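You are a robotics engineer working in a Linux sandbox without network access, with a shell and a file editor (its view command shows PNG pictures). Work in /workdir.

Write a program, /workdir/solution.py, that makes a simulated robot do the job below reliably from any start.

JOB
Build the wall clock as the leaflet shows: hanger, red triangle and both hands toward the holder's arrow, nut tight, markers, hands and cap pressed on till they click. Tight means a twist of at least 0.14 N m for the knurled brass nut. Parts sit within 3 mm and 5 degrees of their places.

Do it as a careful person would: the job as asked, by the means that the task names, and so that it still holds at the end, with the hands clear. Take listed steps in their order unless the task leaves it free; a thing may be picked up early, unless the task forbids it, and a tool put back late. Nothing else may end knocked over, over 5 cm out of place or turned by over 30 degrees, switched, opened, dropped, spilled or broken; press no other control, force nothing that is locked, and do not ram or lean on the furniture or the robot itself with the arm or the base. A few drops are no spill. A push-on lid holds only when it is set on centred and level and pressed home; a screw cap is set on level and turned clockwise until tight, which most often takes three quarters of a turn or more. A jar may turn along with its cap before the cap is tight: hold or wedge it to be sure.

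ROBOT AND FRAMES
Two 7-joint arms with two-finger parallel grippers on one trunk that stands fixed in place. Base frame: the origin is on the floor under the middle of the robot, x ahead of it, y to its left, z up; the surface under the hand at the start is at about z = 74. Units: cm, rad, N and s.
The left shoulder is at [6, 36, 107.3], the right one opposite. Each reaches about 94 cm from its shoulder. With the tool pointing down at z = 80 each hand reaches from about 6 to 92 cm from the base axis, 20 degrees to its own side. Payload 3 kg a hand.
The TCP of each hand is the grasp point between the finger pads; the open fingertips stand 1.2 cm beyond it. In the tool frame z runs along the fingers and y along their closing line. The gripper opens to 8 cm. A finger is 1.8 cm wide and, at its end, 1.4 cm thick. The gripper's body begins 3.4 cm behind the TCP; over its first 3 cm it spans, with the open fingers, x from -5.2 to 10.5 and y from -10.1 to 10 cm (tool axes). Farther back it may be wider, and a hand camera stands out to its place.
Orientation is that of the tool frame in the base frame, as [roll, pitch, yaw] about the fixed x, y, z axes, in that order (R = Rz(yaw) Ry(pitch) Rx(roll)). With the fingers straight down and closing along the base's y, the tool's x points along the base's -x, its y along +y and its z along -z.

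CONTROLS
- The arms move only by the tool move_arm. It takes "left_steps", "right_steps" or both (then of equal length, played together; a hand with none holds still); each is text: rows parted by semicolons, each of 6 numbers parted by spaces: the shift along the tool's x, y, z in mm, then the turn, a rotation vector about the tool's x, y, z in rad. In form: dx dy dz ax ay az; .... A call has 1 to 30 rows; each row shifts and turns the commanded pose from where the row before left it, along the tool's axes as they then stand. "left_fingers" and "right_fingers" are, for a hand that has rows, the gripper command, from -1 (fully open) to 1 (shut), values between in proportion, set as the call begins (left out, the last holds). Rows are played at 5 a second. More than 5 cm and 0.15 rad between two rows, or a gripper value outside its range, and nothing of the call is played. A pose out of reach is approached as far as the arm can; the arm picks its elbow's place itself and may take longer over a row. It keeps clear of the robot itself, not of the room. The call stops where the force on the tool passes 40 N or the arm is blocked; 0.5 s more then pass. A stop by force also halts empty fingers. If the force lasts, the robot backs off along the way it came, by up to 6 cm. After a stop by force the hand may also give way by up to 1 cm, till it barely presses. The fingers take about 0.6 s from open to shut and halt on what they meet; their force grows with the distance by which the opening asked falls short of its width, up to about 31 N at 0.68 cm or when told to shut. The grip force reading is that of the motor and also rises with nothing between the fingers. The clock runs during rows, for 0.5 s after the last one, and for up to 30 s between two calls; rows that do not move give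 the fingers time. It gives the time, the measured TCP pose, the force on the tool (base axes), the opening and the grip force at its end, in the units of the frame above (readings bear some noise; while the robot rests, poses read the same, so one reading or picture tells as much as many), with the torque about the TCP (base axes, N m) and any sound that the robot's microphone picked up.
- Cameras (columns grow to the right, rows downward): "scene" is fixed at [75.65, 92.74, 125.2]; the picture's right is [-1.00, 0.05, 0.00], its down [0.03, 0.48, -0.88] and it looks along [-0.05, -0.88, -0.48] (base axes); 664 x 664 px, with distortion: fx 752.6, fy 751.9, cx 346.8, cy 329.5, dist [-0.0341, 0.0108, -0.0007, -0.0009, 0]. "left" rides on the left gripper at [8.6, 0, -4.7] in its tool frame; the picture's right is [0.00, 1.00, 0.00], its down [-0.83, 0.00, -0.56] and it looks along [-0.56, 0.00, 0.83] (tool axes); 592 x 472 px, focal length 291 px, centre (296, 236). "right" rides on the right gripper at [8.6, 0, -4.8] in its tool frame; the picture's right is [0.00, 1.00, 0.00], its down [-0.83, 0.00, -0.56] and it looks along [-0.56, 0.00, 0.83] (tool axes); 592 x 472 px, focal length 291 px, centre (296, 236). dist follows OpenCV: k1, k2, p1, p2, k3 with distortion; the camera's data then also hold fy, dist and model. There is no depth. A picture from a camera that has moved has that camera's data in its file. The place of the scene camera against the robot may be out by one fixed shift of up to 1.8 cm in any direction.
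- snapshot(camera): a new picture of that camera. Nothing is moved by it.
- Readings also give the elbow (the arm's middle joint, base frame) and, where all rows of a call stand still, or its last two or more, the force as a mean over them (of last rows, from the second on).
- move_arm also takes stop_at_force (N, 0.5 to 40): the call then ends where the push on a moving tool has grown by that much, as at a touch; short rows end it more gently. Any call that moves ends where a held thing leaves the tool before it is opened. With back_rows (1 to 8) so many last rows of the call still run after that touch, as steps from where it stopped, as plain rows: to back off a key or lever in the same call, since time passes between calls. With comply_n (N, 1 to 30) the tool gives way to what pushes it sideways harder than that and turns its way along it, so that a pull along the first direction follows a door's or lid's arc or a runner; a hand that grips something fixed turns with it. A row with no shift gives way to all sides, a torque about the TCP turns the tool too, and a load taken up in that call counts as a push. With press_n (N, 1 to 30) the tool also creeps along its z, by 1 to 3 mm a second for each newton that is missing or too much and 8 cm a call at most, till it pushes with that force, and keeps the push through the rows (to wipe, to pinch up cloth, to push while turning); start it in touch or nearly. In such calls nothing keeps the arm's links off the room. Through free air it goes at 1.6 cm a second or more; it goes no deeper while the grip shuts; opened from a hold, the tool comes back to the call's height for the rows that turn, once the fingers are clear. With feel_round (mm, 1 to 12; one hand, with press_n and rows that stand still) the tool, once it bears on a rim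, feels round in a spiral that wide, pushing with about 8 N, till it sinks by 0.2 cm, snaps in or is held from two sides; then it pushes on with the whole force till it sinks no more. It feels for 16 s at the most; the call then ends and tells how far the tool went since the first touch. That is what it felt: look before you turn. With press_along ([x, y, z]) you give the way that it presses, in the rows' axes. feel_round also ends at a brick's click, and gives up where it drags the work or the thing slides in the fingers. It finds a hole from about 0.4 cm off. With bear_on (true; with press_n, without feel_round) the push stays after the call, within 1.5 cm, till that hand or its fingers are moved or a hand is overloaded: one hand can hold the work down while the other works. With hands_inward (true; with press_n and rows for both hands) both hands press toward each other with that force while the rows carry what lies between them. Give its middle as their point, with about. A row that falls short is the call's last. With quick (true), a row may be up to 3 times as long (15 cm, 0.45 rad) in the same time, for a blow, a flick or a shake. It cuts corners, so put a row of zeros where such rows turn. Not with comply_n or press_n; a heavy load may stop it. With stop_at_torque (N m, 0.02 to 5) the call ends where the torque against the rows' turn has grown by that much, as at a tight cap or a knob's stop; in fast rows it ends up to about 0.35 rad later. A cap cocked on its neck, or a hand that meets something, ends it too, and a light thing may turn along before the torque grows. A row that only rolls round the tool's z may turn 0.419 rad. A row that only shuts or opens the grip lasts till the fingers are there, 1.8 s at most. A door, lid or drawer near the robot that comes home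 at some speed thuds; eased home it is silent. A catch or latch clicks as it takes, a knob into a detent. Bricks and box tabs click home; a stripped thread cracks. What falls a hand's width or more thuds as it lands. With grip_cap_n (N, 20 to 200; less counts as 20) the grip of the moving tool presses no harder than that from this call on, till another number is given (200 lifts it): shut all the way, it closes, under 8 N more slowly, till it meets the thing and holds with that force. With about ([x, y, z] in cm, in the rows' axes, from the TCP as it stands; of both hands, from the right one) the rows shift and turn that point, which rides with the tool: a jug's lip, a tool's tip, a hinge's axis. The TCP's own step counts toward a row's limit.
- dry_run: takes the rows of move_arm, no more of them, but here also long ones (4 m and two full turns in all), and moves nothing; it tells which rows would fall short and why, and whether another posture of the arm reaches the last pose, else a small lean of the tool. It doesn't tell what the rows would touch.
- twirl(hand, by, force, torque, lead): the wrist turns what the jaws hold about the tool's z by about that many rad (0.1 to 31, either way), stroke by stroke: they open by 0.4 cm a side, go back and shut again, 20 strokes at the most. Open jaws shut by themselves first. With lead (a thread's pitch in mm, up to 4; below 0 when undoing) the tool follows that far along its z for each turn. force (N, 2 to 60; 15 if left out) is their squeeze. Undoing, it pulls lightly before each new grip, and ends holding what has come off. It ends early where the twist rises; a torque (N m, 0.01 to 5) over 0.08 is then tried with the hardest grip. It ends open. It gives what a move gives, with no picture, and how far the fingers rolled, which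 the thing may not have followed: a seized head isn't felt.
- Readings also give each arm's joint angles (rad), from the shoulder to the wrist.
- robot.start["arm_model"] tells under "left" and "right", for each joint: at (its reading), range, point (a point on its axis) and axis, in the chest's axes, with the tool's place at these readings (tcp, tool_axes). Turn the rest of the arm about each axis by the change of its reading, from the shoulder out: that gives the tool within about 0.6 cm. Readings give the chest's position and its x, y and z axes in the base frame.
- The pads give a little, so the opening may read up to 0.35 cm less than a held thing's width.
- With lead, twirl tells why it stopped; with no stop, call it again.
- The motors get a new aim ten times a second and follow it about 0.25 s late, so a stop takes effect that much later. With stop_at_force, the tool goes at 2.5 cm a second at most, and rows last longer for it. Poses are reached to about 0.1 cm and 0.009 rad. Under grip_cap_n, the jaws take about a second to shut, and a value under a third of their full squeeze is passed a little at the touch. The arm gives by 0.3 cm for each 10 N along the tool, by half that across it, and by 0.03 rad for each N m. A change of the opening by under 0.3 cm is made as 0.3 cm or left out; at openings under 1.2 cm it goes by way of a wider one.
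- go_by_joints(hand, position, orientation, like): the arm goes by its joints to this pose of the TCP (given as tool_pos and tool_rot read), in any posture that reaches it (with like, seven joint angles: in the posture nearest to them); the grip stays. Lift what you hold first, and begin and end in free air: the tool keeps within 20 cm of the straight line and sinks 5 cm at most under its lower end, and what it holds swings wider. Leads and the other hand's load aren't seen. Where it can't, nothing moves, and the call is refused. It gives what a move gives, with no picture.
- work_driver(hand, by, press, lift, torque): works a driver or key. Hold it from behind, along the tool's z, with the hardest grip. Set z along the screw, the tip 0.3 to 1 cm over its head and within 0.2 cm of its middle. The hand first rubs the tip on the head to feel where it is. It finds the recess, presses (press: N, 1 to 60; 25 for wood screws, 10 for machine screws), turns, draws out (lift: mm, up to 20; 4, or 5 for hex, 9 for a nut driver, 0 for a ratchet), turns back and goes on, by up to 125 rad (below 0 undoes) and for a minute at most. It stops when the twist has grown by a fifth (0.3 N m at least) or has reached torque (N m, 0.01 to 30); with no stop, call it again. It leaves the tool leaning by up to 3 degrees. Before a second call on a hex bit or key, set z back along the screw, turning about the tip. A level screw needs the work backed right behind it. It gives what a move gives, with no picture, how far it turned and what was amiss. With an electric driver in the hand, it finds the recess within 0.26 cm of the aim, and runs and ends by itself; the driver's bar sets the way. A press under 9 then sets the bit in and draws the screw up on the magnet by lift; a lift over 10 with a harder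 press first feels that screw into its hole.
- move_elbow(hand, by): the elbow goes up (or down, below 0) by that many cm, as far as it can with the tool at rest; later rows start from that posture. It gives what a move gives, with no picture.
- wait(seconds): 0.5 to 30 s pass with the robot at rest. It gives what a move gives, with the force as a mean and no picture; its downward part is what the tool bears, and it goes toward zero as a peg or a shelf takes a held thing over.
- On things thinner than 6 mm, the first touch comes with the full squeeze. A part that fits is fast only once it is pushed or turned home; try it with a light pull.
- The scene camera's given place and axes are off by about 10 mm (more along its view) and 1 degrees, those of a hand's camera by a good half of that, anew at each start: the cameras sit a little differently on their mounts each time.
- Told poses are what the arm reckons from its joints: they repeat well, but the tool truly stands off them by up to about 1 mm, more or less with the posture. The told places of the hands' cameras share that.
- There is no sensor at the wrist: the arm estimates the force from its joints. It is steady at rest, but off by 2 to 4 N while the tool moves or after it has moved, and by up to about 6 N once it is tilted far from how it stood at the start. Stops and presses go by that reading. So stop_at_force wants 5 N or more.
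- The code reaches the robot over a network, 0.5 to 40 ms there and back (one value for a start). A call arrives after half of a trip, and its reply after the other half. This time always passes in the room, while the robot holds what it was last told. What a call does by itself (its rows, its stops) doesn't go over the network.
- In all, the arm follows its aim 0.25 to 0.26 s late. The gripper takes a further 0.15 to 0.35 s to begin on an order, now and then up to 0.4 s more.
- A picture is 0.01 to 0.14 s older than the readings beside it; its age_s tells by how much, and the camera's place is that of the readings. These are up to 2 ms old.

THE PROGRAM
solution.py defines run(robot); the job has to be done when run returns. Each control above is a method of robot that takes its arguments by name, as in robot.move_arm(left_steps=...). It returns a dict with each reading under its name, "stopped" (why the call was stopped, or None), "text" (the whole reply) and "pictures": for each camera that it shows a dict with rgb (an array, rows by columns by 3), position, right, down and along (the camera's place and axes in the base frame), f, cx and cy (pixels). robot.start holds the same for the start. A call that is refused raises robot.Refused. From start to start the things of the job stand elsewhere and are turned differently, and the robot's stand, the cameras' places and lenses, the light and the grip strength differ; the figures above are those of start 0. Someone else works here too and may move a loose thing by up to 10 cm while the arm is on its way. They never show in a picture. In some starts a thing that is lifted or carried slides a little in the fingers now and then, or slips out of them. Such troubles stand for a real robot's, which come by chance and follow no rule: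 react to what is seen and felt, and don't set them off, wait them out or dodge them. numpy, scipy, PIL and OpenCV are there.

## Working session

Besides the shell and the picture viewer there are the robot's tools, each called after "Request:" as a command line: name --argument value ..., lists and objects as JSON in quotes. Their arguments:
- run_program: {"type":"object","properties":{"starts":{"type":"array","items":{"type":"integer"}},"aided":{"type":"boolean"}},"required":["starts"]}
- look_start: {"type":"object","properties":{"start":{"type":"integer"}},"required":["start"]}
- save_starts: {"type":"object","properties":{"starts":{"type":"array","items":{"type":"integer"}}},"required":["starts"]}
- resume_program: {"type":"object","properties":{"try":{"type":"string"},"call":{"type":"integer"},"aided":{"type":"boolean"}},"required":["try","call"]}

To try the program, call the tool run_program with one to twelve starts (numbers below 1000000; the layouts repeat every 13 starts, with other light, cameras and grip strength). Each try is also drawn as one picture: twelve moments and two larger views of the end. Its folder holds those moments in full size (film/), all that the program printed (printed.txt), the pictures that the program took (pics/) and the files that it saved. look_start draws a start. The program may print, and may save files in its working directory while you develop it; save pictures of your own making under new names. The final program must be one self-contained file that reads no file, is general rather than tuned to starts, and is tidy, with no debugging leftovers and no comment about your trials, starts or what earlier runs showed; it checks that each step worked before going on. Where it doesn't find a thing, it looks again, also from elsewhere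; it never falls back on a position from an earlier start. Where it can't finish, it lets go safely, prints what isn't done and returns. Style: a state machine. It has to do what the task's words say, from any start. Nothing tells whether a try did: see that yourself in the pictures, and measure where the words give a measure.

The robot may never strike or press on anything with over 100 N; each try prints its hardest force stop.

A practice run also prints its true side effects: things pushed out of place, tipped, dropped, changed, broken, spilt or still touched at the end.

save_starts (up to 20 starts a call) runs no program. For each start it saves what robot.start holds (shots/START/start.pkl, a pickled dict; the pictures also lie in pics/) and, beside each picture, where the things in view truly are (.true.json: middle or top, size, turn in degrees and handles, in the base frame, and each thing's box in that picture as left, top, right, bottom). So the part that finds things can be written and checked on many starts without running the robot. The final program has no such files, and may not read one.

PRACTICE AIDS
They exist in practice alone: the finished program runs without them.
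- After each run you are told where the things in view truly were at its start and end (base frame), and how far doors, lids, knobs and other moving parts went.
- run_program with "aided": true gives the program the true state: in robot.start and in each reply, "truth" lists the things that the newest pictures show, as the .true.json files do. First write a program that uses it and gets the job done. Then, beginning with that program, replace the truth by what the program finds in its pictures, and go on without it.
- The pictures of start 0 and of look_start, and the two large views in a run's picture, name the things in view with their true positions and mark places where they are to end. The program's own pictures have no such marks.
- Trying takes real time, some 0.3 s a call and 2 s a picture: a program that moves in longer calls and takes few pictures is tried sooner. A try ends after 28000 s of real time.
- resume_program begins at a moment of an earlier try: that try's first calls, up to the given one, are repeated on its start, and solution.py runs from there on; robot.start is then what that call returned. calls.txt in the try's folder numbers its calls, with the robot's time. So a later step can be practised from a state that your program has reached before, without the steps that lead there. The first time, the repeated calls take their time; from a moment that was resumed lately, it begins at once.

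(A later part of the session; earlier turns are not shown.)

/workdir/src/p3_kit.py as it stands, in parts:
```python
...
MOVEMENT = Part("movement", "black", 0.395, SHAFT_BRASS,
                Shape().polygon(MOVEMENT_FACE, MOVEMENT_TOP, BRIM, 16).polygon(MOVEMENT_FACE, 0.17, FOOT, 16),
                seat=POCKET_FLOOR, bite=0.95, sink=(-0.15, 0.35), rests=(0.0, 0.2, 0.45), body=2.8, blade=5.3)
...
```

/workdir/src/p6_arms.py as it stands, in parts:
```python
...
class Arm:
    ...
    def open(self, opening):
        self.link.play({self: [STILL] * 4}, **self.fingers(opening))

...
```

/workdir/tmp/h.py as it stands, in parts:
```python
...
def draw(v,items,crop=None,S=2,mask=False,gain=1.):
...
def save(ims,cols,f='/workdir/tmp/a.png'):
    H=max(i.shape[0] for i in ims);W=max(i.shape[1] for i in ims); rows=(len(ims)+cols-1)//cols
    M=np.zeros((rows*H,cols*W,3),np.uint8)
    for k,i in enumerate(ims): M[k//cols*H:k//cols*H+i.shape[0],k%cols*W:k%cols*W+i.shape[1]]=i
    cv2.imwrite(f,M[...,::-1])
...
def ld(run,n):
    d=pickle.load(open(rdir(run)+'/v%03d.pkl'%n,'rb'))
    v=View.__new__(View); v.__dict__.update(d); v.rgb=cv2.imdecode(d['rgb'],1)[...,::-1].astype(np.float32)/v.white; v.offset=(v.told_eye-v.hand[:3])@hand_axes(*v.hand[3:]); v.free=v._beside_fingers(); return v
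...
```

```bash
cd /workdir && f=runs/031_start16/log.txt; n=$(grep -n "PRINT dial" $f | head -1 | cut -d: -f1); sed -n "$((n-14)),$((n+2))p" $f | cut -c1-190; f=runs/031_start14/log.txt; n=$(grep -n "PRINT align" $f | head -1 | cut -d: -f1); sed -n "$((n-8)),$((n+22))p" $f | cut -c1-190
```

```text
      err [ 0.09 -0.04 -0.08  0.31  0.   -0.21]
   #168 r 20 [68.43  5.08  7.55] F [ 2.2  0.8 -1. ] tz 0.13 op 1.28 0.1 right=0.68
   LOOK v066 right [68.5   5.05  7.58 65.26 40.34  0.09]
   FIT sight_dial [66] [72.97 15.13  4.37 -0.08  0.16 -4.6 ] d [ 0.01 -0.04  0.07 -0.08  0.16 -0.17] 0.97 T spacer [72.9, 15.2, 77.1] -76.0 0
   #170 r 12 [68.31  5.01  2.42] F [ 1.8  0.1 -0.7] tz 0.27 op 1.28 0.1 stop_at_force=12
      err [ 0.   -0.04  0.02 -0.24  0.23  0.09]
   LOOK v067 left [ 77.33  24.5    2.44 245.92  31.51  -0.21]
   FIT sight_dial [67] [72.96 15.12  4.4  -0.29  0.13 -4.49] d [-0.02  0.    0.1  -0.29  0.13 -0.06] 1.00 T spacer [72.9, 15.2, 77.1] -76.0 0
   LOOK v068 right [68.38  4.98  2.45 65.26 40.34  0.09]
   FIT sight_dial [68] [72.99 15.17  4.39  0.1   0.06 -4.57] d [-0.02 -0.03  0.09  0.1   0.06 -0.14] 1.00 T spacer [72.9, 15.2, 77.1] -76.0 0
   #173 l 3 [77.5  24.35  2.59] F [ 0.7 -1.2 -2.6] tz -0.04 op 7.96 0.0
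   #173 r 3 [68.06  5.26  2.55] F [ 1.4  0.6 -0.5] tz 0.18 op 1.28 0.0
   #174 l 8 [77.29 23.7   2.58] F [ 0.1 -0.6 -2. ] tz -0.06 op 7.96 0.0 stop_at_force=14 STOP stopped in row 4 (right hand): the force on the tool passed its limit at 40 N (the readings are 
   #174 r 8 [68.33  5.8   2.43] F [ 1.4 -0.1 -0.2] tz 0.24 op 1.28 0.1 stop_at_force=14 STOP stopped in row 4 (right hand): the force on the tool passed its limit at 40 N (the readings are f
PRINT dial: the hands were stopped: stopped in row 4 (right hand): the force on the tool passed its limit at 40 N (the readings are from after the stop); the commanded pose is now the measur
STATE recover dial call 174 t 282.8
   #175 l 7 [78.11 25.4   9.59] F [ 0.8 -0.9 -2.2] tz -0.1 op 7.96 0.1
   FIT sight_dial [71] [72.98 14.94  4.39  0.14 -0.01  2.83] d [-0.01 -0.01  0.09  0.14 -0.01 -0.03] 0.95 T spacer [73.0, 14.9, 77.1] -77.0 0
   #220 l 11 [77.35 24.4   2.53] F [-0.5  1.2  1.7] tz 0.1 op 8.0 0.0 stop_at_force=12
      err [ 0.01  0.    0.03  0.31  0.   -0.21]
   #221 r 20 [68.81  4.85  7.35] F [-0.2  0.9 -0.4] tz -0.09 op 1.33 0.0 right=0.68
   LOOK v072 right [68.75  4.76  7.36 64.97 39.99  0.21]
   FIT sight_dial [72] [73.01 14.88  4.41  0.23 -0.02  2.73] d [ 0.   -0.01  0.11  0.23 -0.02 -0.13] 0.94 T spacer [73.0, 14.9, 77.1] -77.0 0
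   #223 r 11 [68.69  4.91  4.58] F [-1.   0.8 -0.8] tz -0.22 op 1.33 0.1 stop_at_force=12 STOP stopped in row 9 (right hand): the force on the tool changed by as much as was asked; the comma
      err [ 0.19 -0.06  2.16  0.16  0.57 -0.21]
PRINT aligning the dial: the right arm was stopped: stopped in row 9 (right hand): the force on the tool changed by as much as was asked; the commanded pose now lies on the row's line, as fa
STATE recover aligning the dial call 223 t 416.4
   #224 l 7 [78.08 26.07  9.58] F [-0.8  1.9  1.9] tz 0.1 op 8.0 0.0
   #225 r 7 [67.71  2.88 11.24] F [-0.6 -0.6 -1.2] tz -0.3 op 1.33 0.0
STATE check_dial aligning the dial call 225 t 420.2
   #226 r 21 [ 49.98 -49.94  27.86] F [-0.2  1.2 -0.6] tz 0.14 op 1.33 0.0
   #227 l 8 [72.92 14.72 16.47] F [-0.6  0.2  1. ] tz 0.11 op 8.0 0.1
   LOOK v073 left [ 72.92  14.72  16.47 245.69  11.52   0.21]
   FIT check_dial [73] [73.03 14.98  4.38  0.11  0.06  3.07] d [-0.02  0.    0.08  0.11  0.06  0.21] 0.97 T dial [73.0, 15.0, 77.8] -87.0 0
STATE turn_dial aligning the dial call 228 t 427.1
   #229 l 8 [77.3  24.44  7.51] F [-1.6  0.   2.2] tz 0.14 op 8.0 0.1 left=-1.0
   LOOK v074 left [ 77.3   24.44   7.51 245.69  31.17  -0.26]
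   FIT sight_dial [74] [73.04 14.98  4.39  0.15 -0.    3.02] d [ 0.01  0.    0.09  0.15 -0.   -0.05] 0.95 T dial [73.0, 15.0, 77.8] -87.0 0
   #231 l 12 [77.32 24.38  2.5 ] F [-1.1  0.7  2.5] tz 0.22 op 8.0 0.1 stop_at_force=12
      err [-0.01 -0.02  0.    0.02  0.    0.09]
   #232 r 20 [68.72  4.92  7.52] F [ 0.8 -0.3 -1. ] tz -0.04 op 1.33 0.0 right=0.68
   LOOK v075 right [68.66  4.83  7.53 65.03 40.22  0.32]
   FIT sight_dial [75] [73.06 14.94  4.39  0.24 -0.01  2.92] d [-0.01 -0.02  0.09  0.24 -0.01 -0.15] 0.93 T spacer [73.1, 14.9, 77.1] -75.0 0
   #234 r 12 [68.56  4.96  2.43] F [-0.2 -0.1  0.6] tz -0.1 op 1.33 0.0 stop_at_force=12
      err [ 0.07 -0.01  0.01  0.22 -0.11 -0.09]
   LOOK v076 left [ 77.28  24.37   2.45 245.52  31.51   0.09]
   FIT sight_dial [76] [73.06 14.97  4.38 -0.02  0.01  3.  ] d [-0.03 -0.    0.08 -0.02  0.01 -0.07] 0.97 T dial [73.0, 15.0, 77.8] -87.0 0
   LOOK v077 right [68.5   4.87  2.44 65.72 39.99 -0.09]
```

```bash
cd /workdir && for s in 14 16 18 19 21; do f=runs/031_start$s/log.txt; n=$(grep -n "STATE seat_dial" $f | head -1 | cut -d: -f1); sed -n "$((n)),$((n+8))p" $f | grep FIT | head -1| cut -c1-150; done;  f=runs/031_start15/log.txt; n=$(grep -n "STATE find_part" $f | head -1 | cut -d: -f1); sed -n "$((n)),$((n+110))p" $f | grep -v "^      err" | cut -c1-180
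```

```text
   FIT sight_dial [44] [64.55 36.93 10.13  0.65  0.99 -1.76] d [-0.04 -0.04  0.13  0.65  0.99  0.15] 0.98 T dial [64.6, 37.0, 83.6] -92.0 1
   FIT sight_dial [50] [ 61.02  39.94  10.     0.13   0.24 -45.11] d [ 0.02 -0.   -0.    0.13  0.24 -0.1 ] 0.98 T dial [61.0, 40.0, 83.4] -135.0 0
   FIT sight_dial [44] [ 64.16  39.19  10.06  -1.39  -0.95 -39.18] d [-0.09  0.06  0.06 -1.39 -0.95 -0.18] 1.00 T dial [64.2, 39.1, 83.5] -129.0 2
   FIT sight_dial [44] [ 61.96  43.19  10.2    0.5    0.01 -15.28] d [-0.16  0.08  0.2   0.5   0.01 -0.44] 0.99 T dial [62.0, 43.3, 83.6] -105.0 1
   FIT sight_dial [44] [66.01 41.38 10.07  0.36  0.59 -7.95] d [ 0.05 -0.1   0.07  0.36  0.59  0.82] 0.99 T dial [66.0, 41.5, 83.5] -98.0 1
STATE find_part movement call 46 t 69.0
   #47 r 20 [ 49.84 -50.02  27.92] F [-1.  -1.2 -0.4] tz 0.08 op 7.98 0.0
   #48 l 29 [59.46 34.05 35.29] F [-0.6  1.1  0.4] tz -0.12 op 7.98 0.1 left=-1.0
   LOOK v022 left [59.46 34.05 35.29 -0.   34.43  0.02]
   FIT find_dial [22] [ 66.96  44.63   7.03  -0.13   0.3  -39.17] d [ 0.08 -0.05  0.03 -0.13  0.3   1.33] 0.95 T dial [66.9, 44.7, 80.5] -129.0 0
   #50 l 5 [59.42 33.97 35.18] F [-0.5  1.   0.8] tz 0.02 op 7.98 0.0 left=-1.0
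   LOOK v023 left [59.42 33.97 35.18  0.   34.38 -0.02]
   FIT find_movement [23] [ 86.65  36.82  -0.36   0.     0.   -18.05] d [ 0.16  0.08 -0.36  0.    0.   -3.05] 0.98 T movement [86.8, 37.9, 77.4] -18.0 0
   #52 l 12 [82.15 36.78 15.52] F [-1.1  0.9 -1. ] tz -0.14 op 7.98 0.2 left=-1.0
   LOOK v024 left [82.15 36.78 15.52  0.17 34.49  0.21]
   #54 l 13 [86.48 39.55 15.69] F [-1.7  1.1 -0.3] tz 0.12 op 7.98 0.0 left=-1.0
   LOOK v025 left [86.48 39.55 15.69 52.37  5.73  0.03]
   SCAN find_stray [24, 25] [86.5  36.82  0.    0.    0.   72.19] 0.77 T movement [86.8, 37.9, 77.4] -18.0 0
   MEAS [24, 25] [86.48 36.79  0.    0.    0.   72.1 ] d [-0.02 -0.03  0.    0.    0.   -0.09] 0.98 T movement [86.8, 37.9, 77.4] -18.0 0
   #56 dry_run every row is in reach
   GRASP left [ 86.48  36.79   4.51 132.1   -8.02  -0.  ] lean after -0.14 w 0.79 2.09 [0. 0. 2.] cpu 0.5
STATE pick_part movement call 56 t 89.0
   #57 l 16 [86.5  36.81  9.54] F [-1.   0.5 -0.9] tz 0.25 op 2.07 0.0 left=0.48
   LOOK v026 left [ 86.5   36.81   9.54 132.01  -8.42   0.32]
   MOVED clock movement [91.2, 40.0, 77.4] 8.0 0
   SCAN pick_part [26] [86.98 37.1   0.    0.    0.   72.1 ] 0.04 
PRINT movement: the movement is no longer where it was
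STATE recover movement call 58 t 94.5
   #59 l 7 [86.19 37.19 17.04] F [-1.7  0.4 -1.1] tz -0.03 op 2.07 0.1
STATE find_part movement call 59 t 96.6
   #60 l 25 [59.47 33.84 35.26] F [ 1.3  0.6 -0.3] tz 0.02 op 8.0 0.1 left=-1.0
   LOOK v027 left [59.47 33.84 35.26  0.   34.49  0.49]
   FIT find_dial [27] [ 66.92  44.68   7.03  -0.11   0.3  -39.15] d [ 0.03  0.05  0.03 -0.11  0.3   2.85] 0.95 T dial [66.9, 44.7, 80.5] -129.0 0
   #62 l 5 [59.45 33.99 35.25] F [1.1 0.2 0.4] tz 0.13 op 8.0 0.0 left=-1.0
   LOOK v028 left [59.45 33.99 35.25 -0.17 34.21  0.03]
   FIT find_movement [28] [91.56 38.82 -0.28  0.    0.    8.4 ] d [ 0.23  0.06 -0.28  0.    0.    2.4 ] 0.97 T movement [91.2, 40.0, 77.4] 8.0 0
   #64 l 13 [87.11 38.66 15.49] F [ 0.3  0.3 -1.7] tz -0.05 op 8.0 0.1 left=-1.0
   LOOK v029 left [87.11 38.66 15.49  1.89 34.32 -0.09]
   #66 l 13 [85.81 41.18 15.83] F [-1.1  0.2  0.9] tz 0.05 op 8.0 0.1 left=-1.0
   LOOK v030 left [85.81 41.18 15.83 53.51  5.79 -0.03]
   SCAN find_stray [29, 30] [91.48 38.82  0.    0.    0.    8.02] 0.67 T movement [91.2, 40.0, 77.4] 8.0 0
   MEAS [29, 30] [91.4  38.84  0.    0.    0.    8.37] d [-0.09  0.02  0.    0.    0.    0.35] 0.91 T movement [91.2, 40.0, 77.4] 8.0 0
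   #68 dry_run every row is in reach
   GRASP left [91.4  38.84  4.58  8.37 24.06 -0.  ] lean after 0.42 w 0.79 2.09 [0. 0. 2.] cpu 0.5
STATE pick_part movement call 68 t 111.7
   #69 l 12 [91.45 38.93  9.59] F [-1.2 -0.2 -0.1] tz 0.03 op 2.05 0.2 left=0.48
   LOOK v031 left [91.45 38.93  9.59  8.59 23.89 -0.09]
   SCAN pick_part [31] [91.33 38.78  0.    0.    0.   98.37] 0.66 T movement [91.2, 40.0, 77.4] 8.0 0
   #71 l 5 [91.32 38.73  6.57] F [ 0.8 -0.5 -0.4] tz 0.16 op 2.05 0.0
   LOOK v032 left [91.32 38.73  6.57  8.19 24.01 -0.09]
   FIT pick_part [31, 32] [91.4  38.82 -0.01  0.    0.   98.51] d [ 0.06  0.04 -0.01  0.    0.    0.14] 0.94 T movement [91.2, 40.0, 77.4] 8.0 0
   #73 l 7 [91.4  38.82  4.62] F [-0.8  1.1  0.4] tz 0.11 op 2.05 0.0 stop_at_force=12
   #74 l 8 [91.4  38.82  4.63] F [-0.9  1.5  0.2] tz 0.04 op 0.64 38.5 grip_cap_n=200 left=1.0
   #75 l 4 [91.38 38.79  6.57] F [ 0.4  1.6 -1.4] tz 0.08 op 0.64 38.8
STATE carry_part movement call 75 t 123.9
   #76 dry_run every row is in reach
   #77 l 30 [76.1  21.48  8.93] F [-2.3  1.2 -2. ] tz 0.11 op 0.64 38.8
   #78 l 13 [73.   15.01  8.31] F [-0.1  0.8  0.6] tz -0.14 op 0.64 38.9
   LOOK v033 left [ 73.    15.01   8.31 269.82  24.18   0.09]
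   MOVED clock movement [74.2, 15.1, 81.0] -90.0 0
   MEAS [33] [73.05 15.07  3.67  0.11 -0.   -0.41] d [ 0.04  0.05  0.    0.    0.   -0.26] 0.85 T movement [74.2, 15.1, 81.0] -90.0 0
   FIT sight [33] [74.26 15.01  0.86  0.    0.    0.05] d [ 0.    0.02 -0.01  0.    0.    0.  ] 1.00 T movement [74.2, 15.1, 81.0] -90.0 0
   #80 l 4 [73.   15.05  6.83] F [-1.   0.6 -1.5] tz 0.03 op 0.64 39.2
   LOOK v034 left [ 73.    15.05   6.83 270.33  24.24   0.09]
   MOVED clock movement [74.2, 15.1, 79.6] -90.0 0
   MEAS [34] [73.07 14.77  2.13 -0.96 -0.63  0.19] d [ 0.02 -0.34 -0.06 -1.01 -0.63  0.09] 0.98 T movement [74.2, 15.1, 79.6] -90.0 0
   FIT sight [34] [74.27 15.    0.87  0.    0.    0.05] d [ 0.01 -0.01  0.    0.    0.    0.  ] 1.00 T movement [74.2, 15.1, 79.6] -90.0 0
   #82 l 3 [72.99 15.12  6.65] F [-1.1  1.3 -1.8] tz 0.05 op 0.64 38.8
STATE fit_part movement call 82 t 136.3
   #83 l 11 [73.04 15.19  6.33] F [-0.9  0.9 -1.3] tz 0.13 op 0.64 39.1 stop_at_force=6 STOP stopped in row 7 (left hand): the force on the tool changed by as much as was asked; th
   #84 l 3 [72.69 15.11  6.01] F [ 4.5 -1.4  6.8] tz -0.03 op 0.67 38.9 press_n=8 feel_round=2.5 [-0.33, -0.05, -0.31]
   #85 l 6 [72.7  15.12  6.01] F [ 0.9  1.7 -0.1] tz -0.01 op 0.67 39.3 stop_at_force=6 STOP stopped in row 4 (left hand): the force on the tool changed by as much as was asked; th
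   #86 l 3 [72.92 15.    6.04] F [-3.8  1.9  0.3] tz 0.25 op 0.64 38.9 press_n=8 feel_round=2.5 STOP stopped in row 3 (left hand): it sank and bears again, or is held from two side
   #87 l 6 [72.9  14.96  6.03] F [-3.3  1.3 -0.2] tz 0.26 op 0.64 38.9 stop_at_force=6 STOP stopped in row 4 (left hand): the force on the tool changed by as much as was asked; the
   #88 l 3 [72.65 14.82  6.  ] F [-0.4  0.2 -0.4] tz 0.14 op 0.67 39.4 press_n=8 feel_round=2.5 STOP stopped in row 3 (left hand): it sank and bears again, or is held from two side
   #89 l 6 [72.71 14.85  5.96] F [-1.3  0.5 -0.2] tz 0.15 op 0.64 39.2 stop_at_force=6 STOP stopped in row 5 (left hand): the force on the tool changed by as much as was asked; the
PRINT movement: the movement does not go on
STATE recover movement call 89 t 173.6
   #90 l 3 [72.57 14.77  7.41] F [-1.2  1.2 -2.7] tz -0.07 op 0.64 39.3
STATE carry_part movement call 90 t 174.7
   #91 dry_run every row is in reach
   #92 l 5 [73.01 15.2   8.4 ] F [-2.4 -0.6  0.3] tz 0.03 op 0.64 39.4
   LOOK v035 left [ 73.01  15.2    8.4  270.1   22.98  -0.03]
   MEAS [35] [73.23 14.61  3.68 10.48 -6.42 -0.07] d [ 0.16 -0.42 -0.01 10.18 -5.91  0.02] 0.83 T movement [74.2, 15.3, 81.2] -89.0 10
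   FIT sight [35] [74.26 15.    0.86  0.    0.    0.05] d [-0.01 -0.   -0.01  0.    0.    0.  ] 1.00 T movement [74.2, 15.3, 81.2] -89.0 10
   #94 l 5 [72.81 16.47  6.72] F [ 0.7  1.3 -1. ] tz -0.02 op 0.64 38.9
   LOOK v036 left [ 72.81  16.47   6.72 269.99  33.46  -0.26]
   MOVED clock movement [74.0, 16.4, 79.6] -89.0 0
   MEAS [36] [73.04 14.96  2.18  0.01 -6.21  0.38] d [ 0.03 -0.06  0.    0.    0.    0.1 ] 0.81 T movement [74.0, 16.4, 79.6] -89.0 0
   FIT sight [36] [74.29 14.99  0.87  0.    0.    0.05] d [ 0.03 -0.01 -0.    0.    0.    0.  ] 1.00 T movement [74.0, 16.4, 79.6] -89.0 0
   #96 l 3 [72.82 16.48  6.51] F [ 0.3  0.5 -0.6] tz -0.03 op 0.64 39.0
STATE fit_part movement call 96 t 179.2
   #97 l 12 [72.87 16.45  6.23] F [ 0.3  0.8 -0.5] tz 0.13 op 0.64 39.3 stop_at_force=6 STOP stopped in row 8 (left hand): the force on the tool changed by as much as was asked; th
   #98 l 3 [73.1  16.56  6.2 ] F [-0.1  0.6  0.3] tz -0.03 op 0.64 38.4 press_n=8 feel_round=2.5 STOP stopped in row 3 (left hand): it sank and bears again, or is held from two sid
   #99 l 9 [73.13 16.54  6.19] F [-0.4  0.8  0.3] tz -0.02 op 0.64 38.6 stop_at_force=6 STOP stopped in row 4 (left hand): the force on the tool changed by as much as was asked; th
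   #100 l 3 [72.81 16.81  6.12] F [ 0.9 -0.1  3.5] tz -0.01 op 0.67 39.3 press_n=8 feel_round=2.5 [-0.36, 0.3, -0.07]
   #101 l 9 [72.85 16.84  6.14] F [ 0.8  0.9 -2.2] tz 0.07 op 0.64 38.1 stop_at_force=6 STOP stopped in row 4 (left hand): the force on the tool changed by as much as was asked; th
   #102 l 3 [73.1  16.99  6.16] F [-0.6  0.6 -0.6] tz 0.07 op 0.64 38.9 press_n=8 feel_round=2.5 STOP stopped in row 3 (left hand): it sank and bears again, or is held from two sid
   #103 l 9 [73.09 17.04  6.16] F [-0.6  1.1 -0.6] tz 0.11 op 0.64 38.9 stop_at_force=6 STOP stopped in row 4 (left hand): the force on the tool changed by as much as was asked; th
PRINT movement: the movement does not go on
STATE recover movement call 103 t 215.1
   #104 l 3 [73.16 16.98  7.61] F [-1.2  0.3 -2.5] tz 0.0 op 0.64 39.0
STATE lay_down movement call 104 t 216.2
```

```bash
cd /workdir && cat > tmp/a2.py <<'E'
exec(open('tmp/h.py').read())
ims=[]
for n,ps in ((33,[[73.05,15.07,3.67,0,0,-0.007]]),(34,[[73.05,15.11,2.19,0,0,0]]),(34,[[73.07,14.77,2.13,-0.017,-0.011,0.003]])):
    v=ld('31.15',n); ims.append(draw(v,[(MOVEMENT.shape,np.array(p)) for p in ps],crop=(np.array(ps[0])+[0,0,1,0,0,0],140),S=2,gain=2))
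save(ims,3)
E
python tmp/a2.py
```

```text
(no output)
```

View /workdir/tmp/a.png

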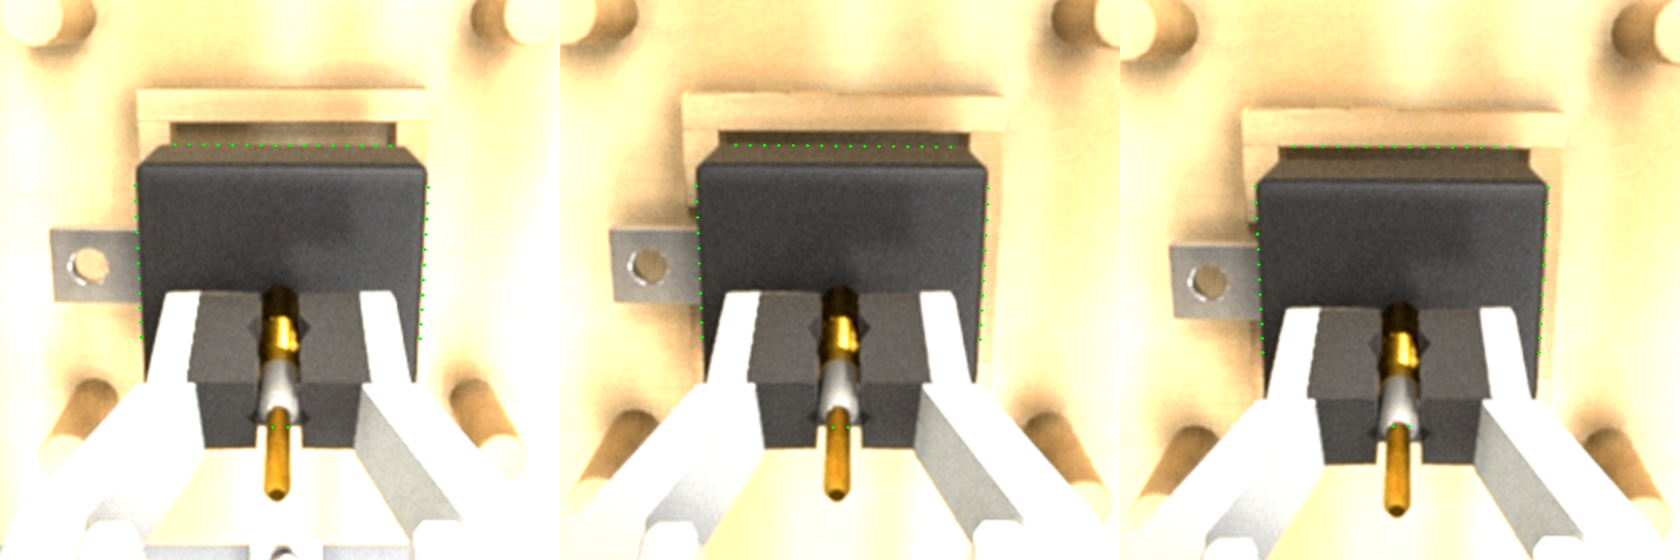

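```bash
cd /workdir && f=runs/031_start14/log.txt; n=$(grep -n "PRINT white" $f | head -1 | cut -d: -f1); sed -n "$((n-12)),$((n+90))p" $f | grep -v "^      err\|SCAN find_stock" | cut -c1-180 | head -64
```

```text
   LOOK v145 right [ 66.17 -29.03   8.26   4.58  20.23  -0.44]
   SCAN pick_part [145] [ 66.26 -29.07   1.44   0.     0.   -85.48] 0.61 T marker [66.4, -29.1, 75.6] -85.0 0
   #559 r 5 [ 66.34 -28.96   5.06] F [-0.2 -0.2  0. ] tz 0.1 op 2.61 0.1
   LOOK v146 right [ 66.28 -29.05   5.07   4.41  20.     0.02]
   FIT pick_part [145, 146] [ 66.34 -29.1    1.46   0.     0.   -85.48] d [ 0.08 -0.03  0.02  0.    0.    0.  ] 0.79 T marker [66.4, -29.1, 75.6] -85.0 0
   #561 r 6 [ 66.34 -28.97   3.06] F [ 1.3 -2.2 -1. ] tz 0.13 op 2.61 0.0 stop_at_force=12
   #562 r 8 [ 66.34 -28.98   3.06] F [ 1.4 -2.  -0.8] tz 0.13 op 1.05 43.3 grip_cap_n=200 right=1.0
   #563 r 4 [ 66.33 -28.99   5.1 ] F [ 0.9 -1.9 -1.5] tz -0.09 op 1.05 42.8
STATE carry_part white marker call 563 t 929.5
   #564 dry_run every row is in reach
   #565 r 30 [66.25 -5.71  5.39] F [-1.2 -1.4 -0.5] tz 0.08 op 0.0 31.9 STOP stopped in row 15 (right hand): the held thing left the tool; the commanded pose is now the measured on
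PRINT white marker: the right arm was stopped: stopped in row 15 (right hand): the held thing left the tool; the commanded pose is now the measured one
STATE recover white marker call 565 t 932.7
   #566 r 7 [65.13 -6.19 12.71] F [ 1.5 -0.5 -0.9] tz -0.09 op 0.0 32.3
STATE find_part white marker call 566 t 934.6
   #567 r 10 [61.55 -9.86 35.26] F [ 1.7 -1.4  0.6] tz 0.0 op 7.96 0.0 right=-1.0
   LOOK v147 right [61.49 -9.95 35.27  0.23 34.21 -0.32]
   MOVED small white marker [66.6, -7.6, 76.3] 55.0 180
   FIT find_board [147] [ 82.05 -17.89   0.82   0.     0.    82.8 ] d [-0.11  0.08  0.02  0.    0.   -1.2 ] 1.00 
   FIT find_board [147] [ 67.75 -18.39   1.43   0.     0.   -85.45] d [-0.06  0.09  0.03  0.    0.   -1.45] 1.00 
   #569 r 9 [59.6  -8.95 17.23] F [ 1.3 -2.5 -1.1] tz 0.11 op 7.96 0.0 right=-1.0
   LOOK v148 right [59.54 -9.04 17.24 26.41 34.43  0.02]
   SCAN find_stray [148] [ 54.37 -13.66   0.65  -0.   -90.   180.  ] 0.22 
   SCAN find_stray [148] [ 54.36  -5.41   0.65  -0.   -90.   180.  ] 0.22 
   SCAN find_stray [148] [ 54.35  -5.38   0.65  -0.   -90.   180.  ] 0.23 
   SCAN find_stray [148] [ 54.43   0.09   0.65  -0.   -90.   180.  ] 0.21 
   SCAN find_stray [148] [ 63.73 -16.16   0.65  -0.   -90.   180.  ] 0.25 
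   SCAN find_stray [148] [ 62.24 -13.64   2.05   0.    90.     0.  ] 0.43 
   SCAN find_stray [148] [ 66.48  -5.89   0.65 -86.93  23.29  75.  ] 0.26 T marker [66.6, -7.6, 76.3] 55.0 180
   SCAN find_stray [148] [ 66.58  -7.56   2.4   -0.   179.94   0.  ] 0.74 T marker [66.6, -7.6, 76.3] 55.0 180
   SCAN find_stray [148] [ 66.1   -5.62   0.65 -90.     0.    90.  ] 0.34 T marker [66.6, -7.6, 76.3] 55.0 180
   SCAN find_stray [148] [ 65.23   2.81   0.53 -55.     0.    90.  ] 0.29 
   SCAN find_stray [148] [61.64  6.17  1.45  0.   90.    0.  ] 0.37 
   SCAN find_stray [148] [ 73.01 -12.02   0.65  -0.   -90.   180.  ] 0.26 
   SCAN find_stray [148] [  72.57  -17.83    2.05   23.29  -86.93 -165.  ] 0.32 
   SCAN find_stray [148] [ 68.71  -5.9    0.65 -90.     0.    90.  ] 0.42 
   SCAN find_stray [148] [ 66.7   -7.55   2.4   -0.   179.94   0.  ] 0.74 T marker [66.6, -7.6, 76.3] 55.0 180
   SCAN find_stray [148] [ 69.07  -4.35   0.65  77.94  45.   -60.  ] 0.34 
   SCAN find_stray [148] [ 69.97  -4.74   2.05  90.    -0.   -90.  ] 0.41 
   SCAN find_stray [148] [ 72.61   2.78   0.65  -0.   -90.   180.  ] 0.47 
   SCAN find_stray [148] [ 72.52   2.46   1.45  -0.   -90.   180.  ] 0.39 
   SCAN find_stray [148] [70.74  0.77  5.15  0.    0.    0.  ] 0.37 
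   SCAN find_stray [148] [ 75.61 -11.48   0.53  14.24  53.13 -15.  ] 0.28 
   SCAN find_stray [148] [ 75.76 -12.42   1.33  14.24  53.13 -15.  ] 0.40 
   SCAN find_stray [148] [ 75.52 -11.99   0.53   0.    55.     0.  ] 0.27 
   SCAN find_stray [148] [ 75.83 -11.89   1.33   0.    55.     0.  ] 0.40 
   SCAN find_stray [148] [ 78.15  -3.52   0.65  86.93  23.29 -75.  ] 0.32 
   SCAN find_stray [148] [ 76.02   2.72   0.53 -55.     0.    90.  ] 0.34 
   SCAN find_stray [148] [  72.5     2.48    1.33   14.24  -53.13 -165.  ] 0.33 
   SCAN find_stray [148] [ 74.73   1.15   4.93 -55.     0.    90.  ] 0.33 
   #571 r 7 [62.64 -9.42  8.92] F [ 0.4 -1.8  0. ] tz -0.12 op 7.96 0.0 right=-1.0
   LOOK v149 right [62.58 -9.51  8.93 25.61 34.32  0.03]
   #573 r 13 [65.91 -7.1  10.34] F [1.5 0.3 0. ] tz 0.23 op 7.96 0.0 right=-1.0
   LOOK v150 right [ 65.85  -7.19  10.35 -26.93   5.9    0.32]
   SCAN find_stray [149, 150] [ 66.58  -7.62   2.4   -0.   179.94   0.  ] 0.73 T marker [66.6, -7.6, 76.3] 55.0 180
   MEAS [149, 150] [ 66.6   -7.6    2.4   -0.   179.94   0.  ] d [0.02 0.02 0.   0.   0.   0.  ] 0.89 T marker [66.6, -7.6, 76.3] 55.0 180
   #575 dry_run every row is in reach
   GRASP right [ 66.83  -7.83   2.81 -44.97 -35.57   0.05] lean after 2.52 w 1.3 2.6 [0. 0. 2.] cpu 0.7
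STATE pick_part white marker call 575 t 947.0
   #576 r 12 [66.89 -7.73  7.77] F [-0.6  0.8 -0.1] tz 0.06 op 2.61 0.1 right=0.35
   LOOK v151 right [ 66.83  -7.82   7.78 -44.81 -35.58  -0.09]
   SCAN pick_part [151] [ 65.6   -6.66   2.4   -0.   179.94   0.  ] 0.30 T marker [66.6, -7.6, 76.3] 55.0 180
PRINT white marker: the white marker is no longer where it was
STATE recover white marker call 577 t 950.8
```

```bash
cd /workdir && f=runs/031_start16/log.txt; n=$(grep -n "PRINT white" $f | head -1 | cut -d: -f1); sed -n "$((n-75)),$((n+2))p" $f | grep -v "^      err\|SCAN find_stock" | cut -c1-170 | head -64
```

```text
   #519 l 4 [ 67.76 -10.56   5.16] F [-0.5 -0.5 -1.3] tz -0.12 op 1.18 25.6
STATE carry_part white marker call 519 t 857.8
   #520 dry_run every row is in reach
   #521 l 25 [76.95 21.64  8.81] F [-1.   0.9 -2. ] tz -0.14 op 1.18 26.0
   LOOK v139 left [ 76.95  21.64   8.8  -11.52  20.23   0.09]
   MOVED small white marker [76.9, 21.6, 81.3] -71.0 0
   MEAS [139] [ 76.93  21.62   7.18   0.12  -0.26 -71.22] d [ 0.02 -0.02  0.    0.    0.    0.  ] 0.71 T marker [76.9, 21.6, 81.3] -71.0 0
   FIT sight [139] [72.92 14.99  4.38 -0.11  0.12 -0.31] d [-0.    0.05  0.08 -0.11  0.12  0.1 ] 0.83 T dial [72.9, 15.0, 77.8] -91.0 0
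   #523 l 4 [76.89 21.76  7.29] F [-1.2 -0.5 -0.5] tz 0.03 op 1.18 25.8
   LOOK v140 left [ 76.89  21.76   7.28 -11.52  20.23   0.09]
   MOVED small white marker [76.8, 21.8, 79.7] -71.0 0
   MEAS [140] [ 77.09  21.73   5.98   0.49  -1.45 -71.22] d [ 0.21 -0.01  0.32  0.37 -1.19  0.  ] 0.78 T marker [76.8, 21.8, 79.7] -71.0 0
   FIT sight [140] [72.93 15.    4.35 -0.07  0.14 -0.32] d [ 0.    0.01  0.05 -0.07  0.14 -0.  ] 0.80 T dial [72.9, 15.0, 77.8] -91.0 0
   #525 l 3 [76.71 21.68  6.71] F [ 0.4 -1.3 -1.1] tz -0.05 op 1.18 25.6
STATE fit_part white marker call 525 t 865.9
   #526 l 9 [76.69 21.69  6.7 ] F [-0.4 -1.  -3. ] tz -0.15 op 1.18 26.1 stop_at_force=6 STOP stopped in row 5 (left hand): the force on the tool changed by as much as wa
   #527 l 2 [76.7  21.71  7.07] F [-1.   0.1 -1.1] tz -0.11 op 1.18 25.7
   LOOK v141 left [ 76.7   21.71   7.06 -11.46  18.79  -0.21]
   MEAS [141] [ 76.82  21.67   5.76   0.5    0.01 -71.26] d [-0.04 -0.01  0.    0.    0.    0.  ] 0.78 T marker [76.6, 21.7, 79.6] -71.0 2
   FIT sight [141] [72.91 14.98  4.37 -0.07  0.15 -0.33] d [-0.01 -0.02  0.07 -0.07  0.15 -0.02] 0.83 T dial [72.9, 15.0, 77.8] -91.0 0
   #529 l 3 [76.73 21.8   6.98] F [-0.7  0.3 -1.1] tz -0.13 op 1.18 26.2
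   #530 l 11 [76.74 21.76  6.7 ] F [ 0.4  0.2 -0.5] tz -0.1 op 1.18 25.8 stop_at_force=6 STOP stopped in row 8 (left hand): the force on the tool changed by as much as wa
   #531 l 2 [76.69 21.82  7.1 ] F [ 0.1  1.2 -2. ] tz -0.1 op 1.18 26.0
   LOOK v142 left [ 76.69  21.82   7.09 -11.46  18.79  -0.21]
   MEAS [142] [ 76.85  21.76   5.79   0.5    0.01 -71.26] d [ 0.04 -0.02  0.    0.    0.    0.  ] 0.86 T marker [76.6, 21.8, 79.6] -71.0 2
   FIT sight [142] [72.91 14.98  4.35 -0.05  0.16 -0.34] d [ 0.   -0.    0.05 -0.05  0.16 -0.01] 0.84 T dial [72.9, 15.0, 77.8] -91.0 0
   #533 l 3 [76.76 21.71  7.  ] F [-0.1  0.4 -1.4] tz -0.02 op 1.18 25.6
   #534 l 11 [76.78 21.73  6.69] F [-1.  0. -2.] tz -0.09 op 1.18 25.9 stop_at_force=6 STOP stopped in row 7 (left hand): the force on the tool changed by as much as was 
   #535 l 2 [76.78 21.72  7.11] F [-0.6  1.  -1.9] tz -0.16 op 1.18 26.1
   LOOK v143 left [ 76.78  21.72   7.1  -11.12  18.91   0.38]
   MEAS [143] [ 76.95  21.7    5.8    1.02  -0.2  -70.73] d [0.   0.03 0.   0.   0.   0.  ] 0.86 T marker [76.6, 21.7, 79.6] -71.0 2
   FIT sight [143] [72.91 14.99  4.35 -0.05  0.15 -0.33] d [-0.    0.02  0.05 -0.05  0.15  0.01] 0.81 T dial [72.9, 15.0, 77.8] -91.0 0
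   #537 l 3 [76.6  21.79  6.98] F [ 0.3 -0.3 -0.5] tz -0.08 op 1.18 25.4
   #538 l 11 [76.6  21.75  6.72] F [ 0.7 -0.4 -1.7] tz -0.02 op 1.18 25.9 stop_at_force=6 STOP stopped in row 8 (left hand): the force on the tool changed by as much as w
   #539 l 2 [76.62 21.79  7.08] F [-0.7  1.1 -2.6] tz -0.13 op 1.18 26.5
   LOOK v144 left [ 76.62  21.79   7.07 -11.4   18.79  -0.21]
   MEAS [144] [ 76.78  21.78   5.77   0.5    0.01 -71.21] d [-0.    0.03  0.    0.    0.    0.  ] 0.76 T marker [76.5, 21.8, 79.5] -71.0 2
   FIT sight [144] [72.92 14.98  4.35 -0.04  0.16 -0.35] d [ 0.01 -0.02  0.05 -0.04  0.16 -0.01] 0.85 T dial [72.9, 15.0, 77.8] -91.0 0
   #541 l 3 [76.64 21.67  6.96] F [ 1.1  0.2 -1. ] tz -0.03 op 1.18 26.4
   #542 l 11 [76.69 21.7   6.7 ] F [ 0.8  0.2 -1.5] tz -0.07 op 1.18 25.8 stop_at_force=6 STOP stopped in row 7 (left hand): the force on the tool changed by as much as w
   #543 l 2 [76.7  21.69  7.1 ] F [ 0.2  1.1 -1.9] tz -0.16 op 1.18 26.0
   LOOK v145 left [ 76.7   21.69   7.09 -11.57  18.91   0.32]
   MEAS [145] [ 76.87  21.66   5.79   0.97  -0.2  -71.21] d [ 0.   -0.04  0.    0.    0.    0.  ] 0.82 T marker [76.6, 21.7, 79.6] -71.0 2
   FIT sight [145] [72.92 14.97  4.34 -0.06  0.15 -0.34] d [ 0.   -0.01  0.04 -0.06  0.15  0.01] 0.84 T dial [72.9, 15.0, 77.8] -91.0 0
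   #545 l 3 [76.55 21.71  6.98] F [-1.3  0.3 -2.9] tz -0.13 op 1.18 26.1
   #546 l 11 [76.58 21.7   6.7 ] F [-2.1  0.  -1.9] tz -0.05 op 1.18 26.2 stop_at_force=6 STOP stopped in row 8 (left hand): the force on the tool changed by as much as w
   #547 l 2 [76.56 21.74  7.12] F [ 1.2  0.9 -1.2] tz -0.22 op 1.18 26.0
   LOOK v146 left [ 76.56  21.74   7.11 -11.4   18.79  -0.21]
   MEAS [146] [ 76.7   21.67   5.81   0.5    0.01 -71.21] d [-0.02 -0.03  0.    0.    0.    0.  ] 0.82 T marker [76.4, 21.7, 79.6] -71.0 2
   FIT sight [146] [72.9  14.98  4.36 -0.06  0.16 -0.35] d [-0.01  0.01  0.06 -0.06  0.16 -0.01] 0.83 T dial [72.9, 15.0, 77.8] -91.0 0
   #549 l 3 [76.67 21.66  7.02] F [-0.7  0.8 -2.5] tz -0.19 op 1.18 25.7
   #550 l 12 [76.75 21.69  6.69] F [-0.1 -0.3 -0.9] tz -0.12 op 1.18 25.5 stop_at_force=6 STOP stopped in row 7 (left hand): the force on the tool changed by as much as w
   #551 l 2 [76.75 21.68  7.1 ] F [-0.3  0.4 -1. ] tz -0.21 op 1.18 25.9
   LOOK v147 left [ 76.75  21.68   7.09 -11.4   18.79  -0.21]
   MEAS [147] [ 76.89  21.65   5.79   0.5    0.01 -71.21] d [-0.    0.04  0.    0.    0.    0.  ] 0.85 T marker [76.6, 21.7, 79.6] -71.0 3
   FIT sight [147] [72.92 14.98  4.36 -0.07  0.15 -0.35] d [ 0.01  0.    0.06 -0.07  0.15 -0.  ] 0.84 T dial [72.9, 15.0, 77.8] -91.0 0
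   #553 l 3 [76.72 21.89  6.97] F [ 1.1  0.6 -0.7] tz -0.04 op 1.18 26.2
   #554 l 11 [76.72 21.89  6.7 ] F [ 1.   0.  -0.1] tz 0.0 op 1.18 25.9 stop_at_force=6 STOP stopped in row 6 (left hand): the force on the tool changed by as much as was
PRINT white marker: the white marker does not go on
STATE recover white marker call 554 t 895.8
   #555 l 3 [76.7  21.89  8.13] F [-0.3 -0.4 -1. ] tz -0.06 op 1.18 26.3
```

```bash
cd /workdir && cat tmp/slide.py | head -30; for s in 14 16 18 19 21; do echo == $s; grep "MEAS" runs/031_start$s/log.txt | awk -F' d ' '{split($2,a,"]"); gsub(/\[/,"",a[1]); n=split(a[1],v," "); if (v[1]^2+v[2]^2+v[3]^2>0.012) print $0}' | cut -c1-170 | head -12; done
```

```text
import re,sys,glob,numpy as np
for f in sorted(glob.glob('/workdir/runs/%s*/log.txt'%sys.argv[1])):
    st='';n=0
    for l in open(f):
        if l.startswith('STATE'): st=l[6:46].strip()
        m=re.match(r'\s+FIT look \[(\d+)\] \[(.*?)\] d \[(.*?)\] (\S+)',l)
        if m:
            n+=1; d=np.array(m[3].split(),float)
            if np.abs(d[:3]).max()>0.11 or float(m[4])<0.5: print(f.split('/')[3],st,m[1],d,m[4])
    print(f.split('/')[3],n,'looks')
== 14
   MEAS [61] [ 72.79  14.92   9.66  -0.13   0.26 -67.41] d [-0.09 -0.1   0.    0.    0.    0.  ] 0.87 T washer [72.8, 15.0, 83.7] -77.0 1
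   MEAS [115] [ 80.2   18.6    5.98  -0.88  -0.83 -58.23] d [ 0.19 -0.1   0.35 -0.63 -0.77  0.  ] 0.89 T marker [80.0, 18.7, 79.7] -58.0 0
   MEAS [123] [ 77.19  21.7    5.64  -0.19  -0.33 -56.72] d [ 0.25 -0.09  0.32  0.12 -0.51  0.  ] 0.83 T marker [77.0, 21.8, 79.5] -57.0 0
== 16
   MEAS [133] [ 80.13  18.65   5.93  -1.65  -1.34 -73.16] d [ 0.21 -0.06  0.3  -1.37 -1.35  0.  ] 0.88 T marker [79.9, 18.7, 79.8] -73.0 2
   MEAS [140] [ 77.09  21.73   5.98   0.49  -1.45 -71.22] d [ 0.21 -0.01  0.32  0.37 -1.19  0.  ] 0.78 T marker [76.8, 21.8, 79.7] -71.0 0
   MEAS [172] [77.16 21.73  7.48  0.25 -0.71  4.  ] d [ 0.2  -0.03  0.36  0.52 -1.06  0.  ] 0.84 T marker [76.9, 21.8, 81.3] -68.0 0
   MEAS [178] [ 76.92  21.78   5.5   -1.73 -13.6    3.98] d [  0.33  -0.05   0.09  -2.4  -13.62   0.  ] 0.72 T marker [76.5, 21.8, 79.2] -72.0 12
   MEAS [194] [77.   21.86  7.62 -0.15 -1.55  3.64] d [ 0.25 -0.04  0.37  0.27 -1.4   0.  ] 0.85 T marker [76.7, 21.9, 81.3] -68.0 0
== 18
== 19
   MEAS [110] [ 80.16  18.55   6.11   1.22  -1.9  -58.08] d [ 0.25 -0.01  0.36  1.24 -1.79  0.  ] 0.80 T marker [79.9, 18.6, 79.8] -58.0 0
   MEAS [116] [ 79.86  18.64   5.56  -2.36 -10.38 -58.06] d [ 0.17 -0.06  0.07 -3.78 -9.61  0.  ] 0.81 T marker [79.5, 18.8, 79.3] -58.0 9
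   MEAS [145, 146] [66.06 -3.78  1.41 -9.34 90.45  0.  ] d [-0.41  0.19  0.76 -9.34  0.45  0.  ] 0.37 
   MEAS [159, 160] [ 67.13  16.54   5.05 -23.29  86.93  15.  ] d [-0.15 -0.    0.    0.    0.    0.  ] 0.26 T marker [65.1, 15.2, 78.5] -61.0 0
   MEAS [161, 162] [ 71.83   8.53   5.05 -89.23 -11.75  97.5 ] d [ 0.09 -0.07  0.    0.    0.    0.  ] 0.35 T marker [72.7, 7.2, 78.5] -71.0 0
   MEAS [166, 167] [  79.08   10.93    3.9    81.61  -43.72 -112.5 ] d [-0.19 -0.23 -1.15 -1.54 -9.28  0.  ] 0.37 
   MEAS [198] [79.86 18.82  7.16  0.3  -0.16 -8.27] d [0.06 0.1  0.   0.   0.   0.  ] 0.44 T marker [79.8, 18.7, 81.8] -161.0 170
   MEAS [229] [ 66.66  19.18   7.01  -0.17  -0.07 -48.03] d [0.15 0.1  0.   0.   0.   0.  ] 0.80 T marker [66.6, 19.1, 81.0] -69.0 5
   MEAS [254] [73.14 15.1   9.69 -0.24  0.01 -1.02] d [ 0.14  0.08  0.    0.    0.   -0.61] 0.69 T spacer [73.1, 15.0, 77.1] -76.0 0
== 21
   MEAS [156] [72.88 14.94  9.67  0.28 -0.29 -0.32] d [0.06 0.11 0.   0.   0.   0.17] 0.89 T dial [73.0, 14.9, 77.8] -91.0 0
   MEAS [161] [ 73.16  15.15   9.73   0.06   1.89 -67.97] d [0.08 0.16 0.25 0.55 2.33 0.  ] 0.92 T nut [73.1, 15.0, 78.9] -107.0 0
```

```bash
cd /workdir && python tmp/slide.py 027 | cut -c1-150 | head -40; python tmp/slide.py 026 | cut -c1-150 | head -20; f=runs/031_start19/log.txt; n=$(grep -n "PRINT nut" $f | head -1 | cut -d: -f1); sed -n "$((n-3)),$((n+130))p" $f | grep -v "^      err\|SCAN find_stock\|SCAN find_stray \[[0-9]*\] \|LOOK" | cut -c1-160 | head -24
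```

```text
027_start14 70 looks
027_start15 7 looks
027_start16 1 looks
027_start17 43 looks
027_start18 7 looks
027_start19 0 looks
027_start20 set_part red spacer call 88 t 146.9 38 [ 0.03  0.07  0.    0.    0.   -0.  ] 0.44
027_start20 set_part red spacer call 88 t 146.9 38 [-1.200e-01 -1.300e-01  1.000e-02 -1.164e+01  1.169e+01  5.000e-02] 0.63
027_start20 10 looks
027_start21 16 looks
026_start0 32 looks
STATE carry_part nut call 168 t 274.8
   #169 dry_run every row is in reach
   #170 r 28 [76.36 -0.05  5.01] F [ 0.8  0.  -0.2] tz 0.06 op 0.0 16.8 STOP stopped in row 15 (right hand): the held thing left the tool; the commanded pose is
PRINT nut: the right arm was stopped: stopped in row 15 (right hand): the held thing left the tool; the commanded pose is now the measured one
STATE recover nut call 170 t 278.2
   #171 r 7 [75.28 -0.67 12.32] F [ 1.  -1.9  1.4] tz 0.17 op 0.0 17.5
STATE find_part nut call 171 t 280.2
   #172 r 12 [61.5  -9.89 35.28] F [-0.9 -1.4  1.2] tz 0.31 op 7.99 0.0 right=-1.0
   MOVED knurled brass nut [76.9, -2.8, 74.4] -87.0 0
   FIT find_board [66] [ 78.53 -19.38   0.82   0.     0.    87.3 ] d [-0.05  0.05  0.02  0.    0.    0.3 ] 1.00 
   FIT find_board [66] [ 63.05 -14.39   1.46   0.     0.   -83.35] d [0.07 0.04 0.06 0.   0.   0.65] 1.00 
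   #174 r 10 [69.62 -3.43 17.2 ] F [-1.1 -2.1  1.3] tz 0.3 op 7.99 0.1 right=-1.0
   #176 r 7 [72.91 -4.64  7.48] F [-0.2  0.2  1. ] tz 0.31 op 7.99 0.2 right=-1.0
   #178 r 13 [76.69 -2.68  8.71] F [ 1.5 -0.7  2. ] tz 0.23 op 7.99 0.0 right=-1.0
   SCAN find_stray [68, 69] [76.85 -2.85  0.    0.    0.    0.  ] 0.70 T nut [76.9, -2.8, 74.4] -87.0 0
   MEAS [68, 69] [76.87 -2.87  0.    0.    0.    0.  ] d [ 0.02 -0.02  0.    0.    0.    0.  ] 0.94 T nut [76.9, -2.8, 74.4] -87.0 0
   #180 dry_run every row is in reach
   GRASP right [76.87 -2.87  1.52 30.   20.05 -0.  ] lean after 0.35 w 2.2 3.5 [0. 0. 2.] cpu 0.7
STATE pick_part nut call 180 t 292.7
   #181 r 14 [76.91 -2.83  6.54] F [-0.3 -1.2  0.6] tz 0.18 op 3.5 0.1 right=0.12
   SCAN pick_part [70] [76.87 -2.87  0.    0.    0.    0.  ] 0.67 T nut [76.9, -2.8, 74.4] -87.0 0
   #183 r 4 [76.89 -2.76  3.55] F [-0.8  0.2 -0.5] tz 0.23 op 3.5 0.0
   FIT pick_part [70, 71] [76.88 -2.9  -0.01  0.    0.    0.  ] d [ 0.01 -0.03 -0.01  0.    0.    0.  ] 0.91 T nut [76.9, -2.8, 74.4] -87.0 0
   #185 r 7 [76.96 -2.84  1.5 ] F [-0.6 -0.6  1.6] tz 0.3 op 3.5 0.0 stop_at_force=12
```

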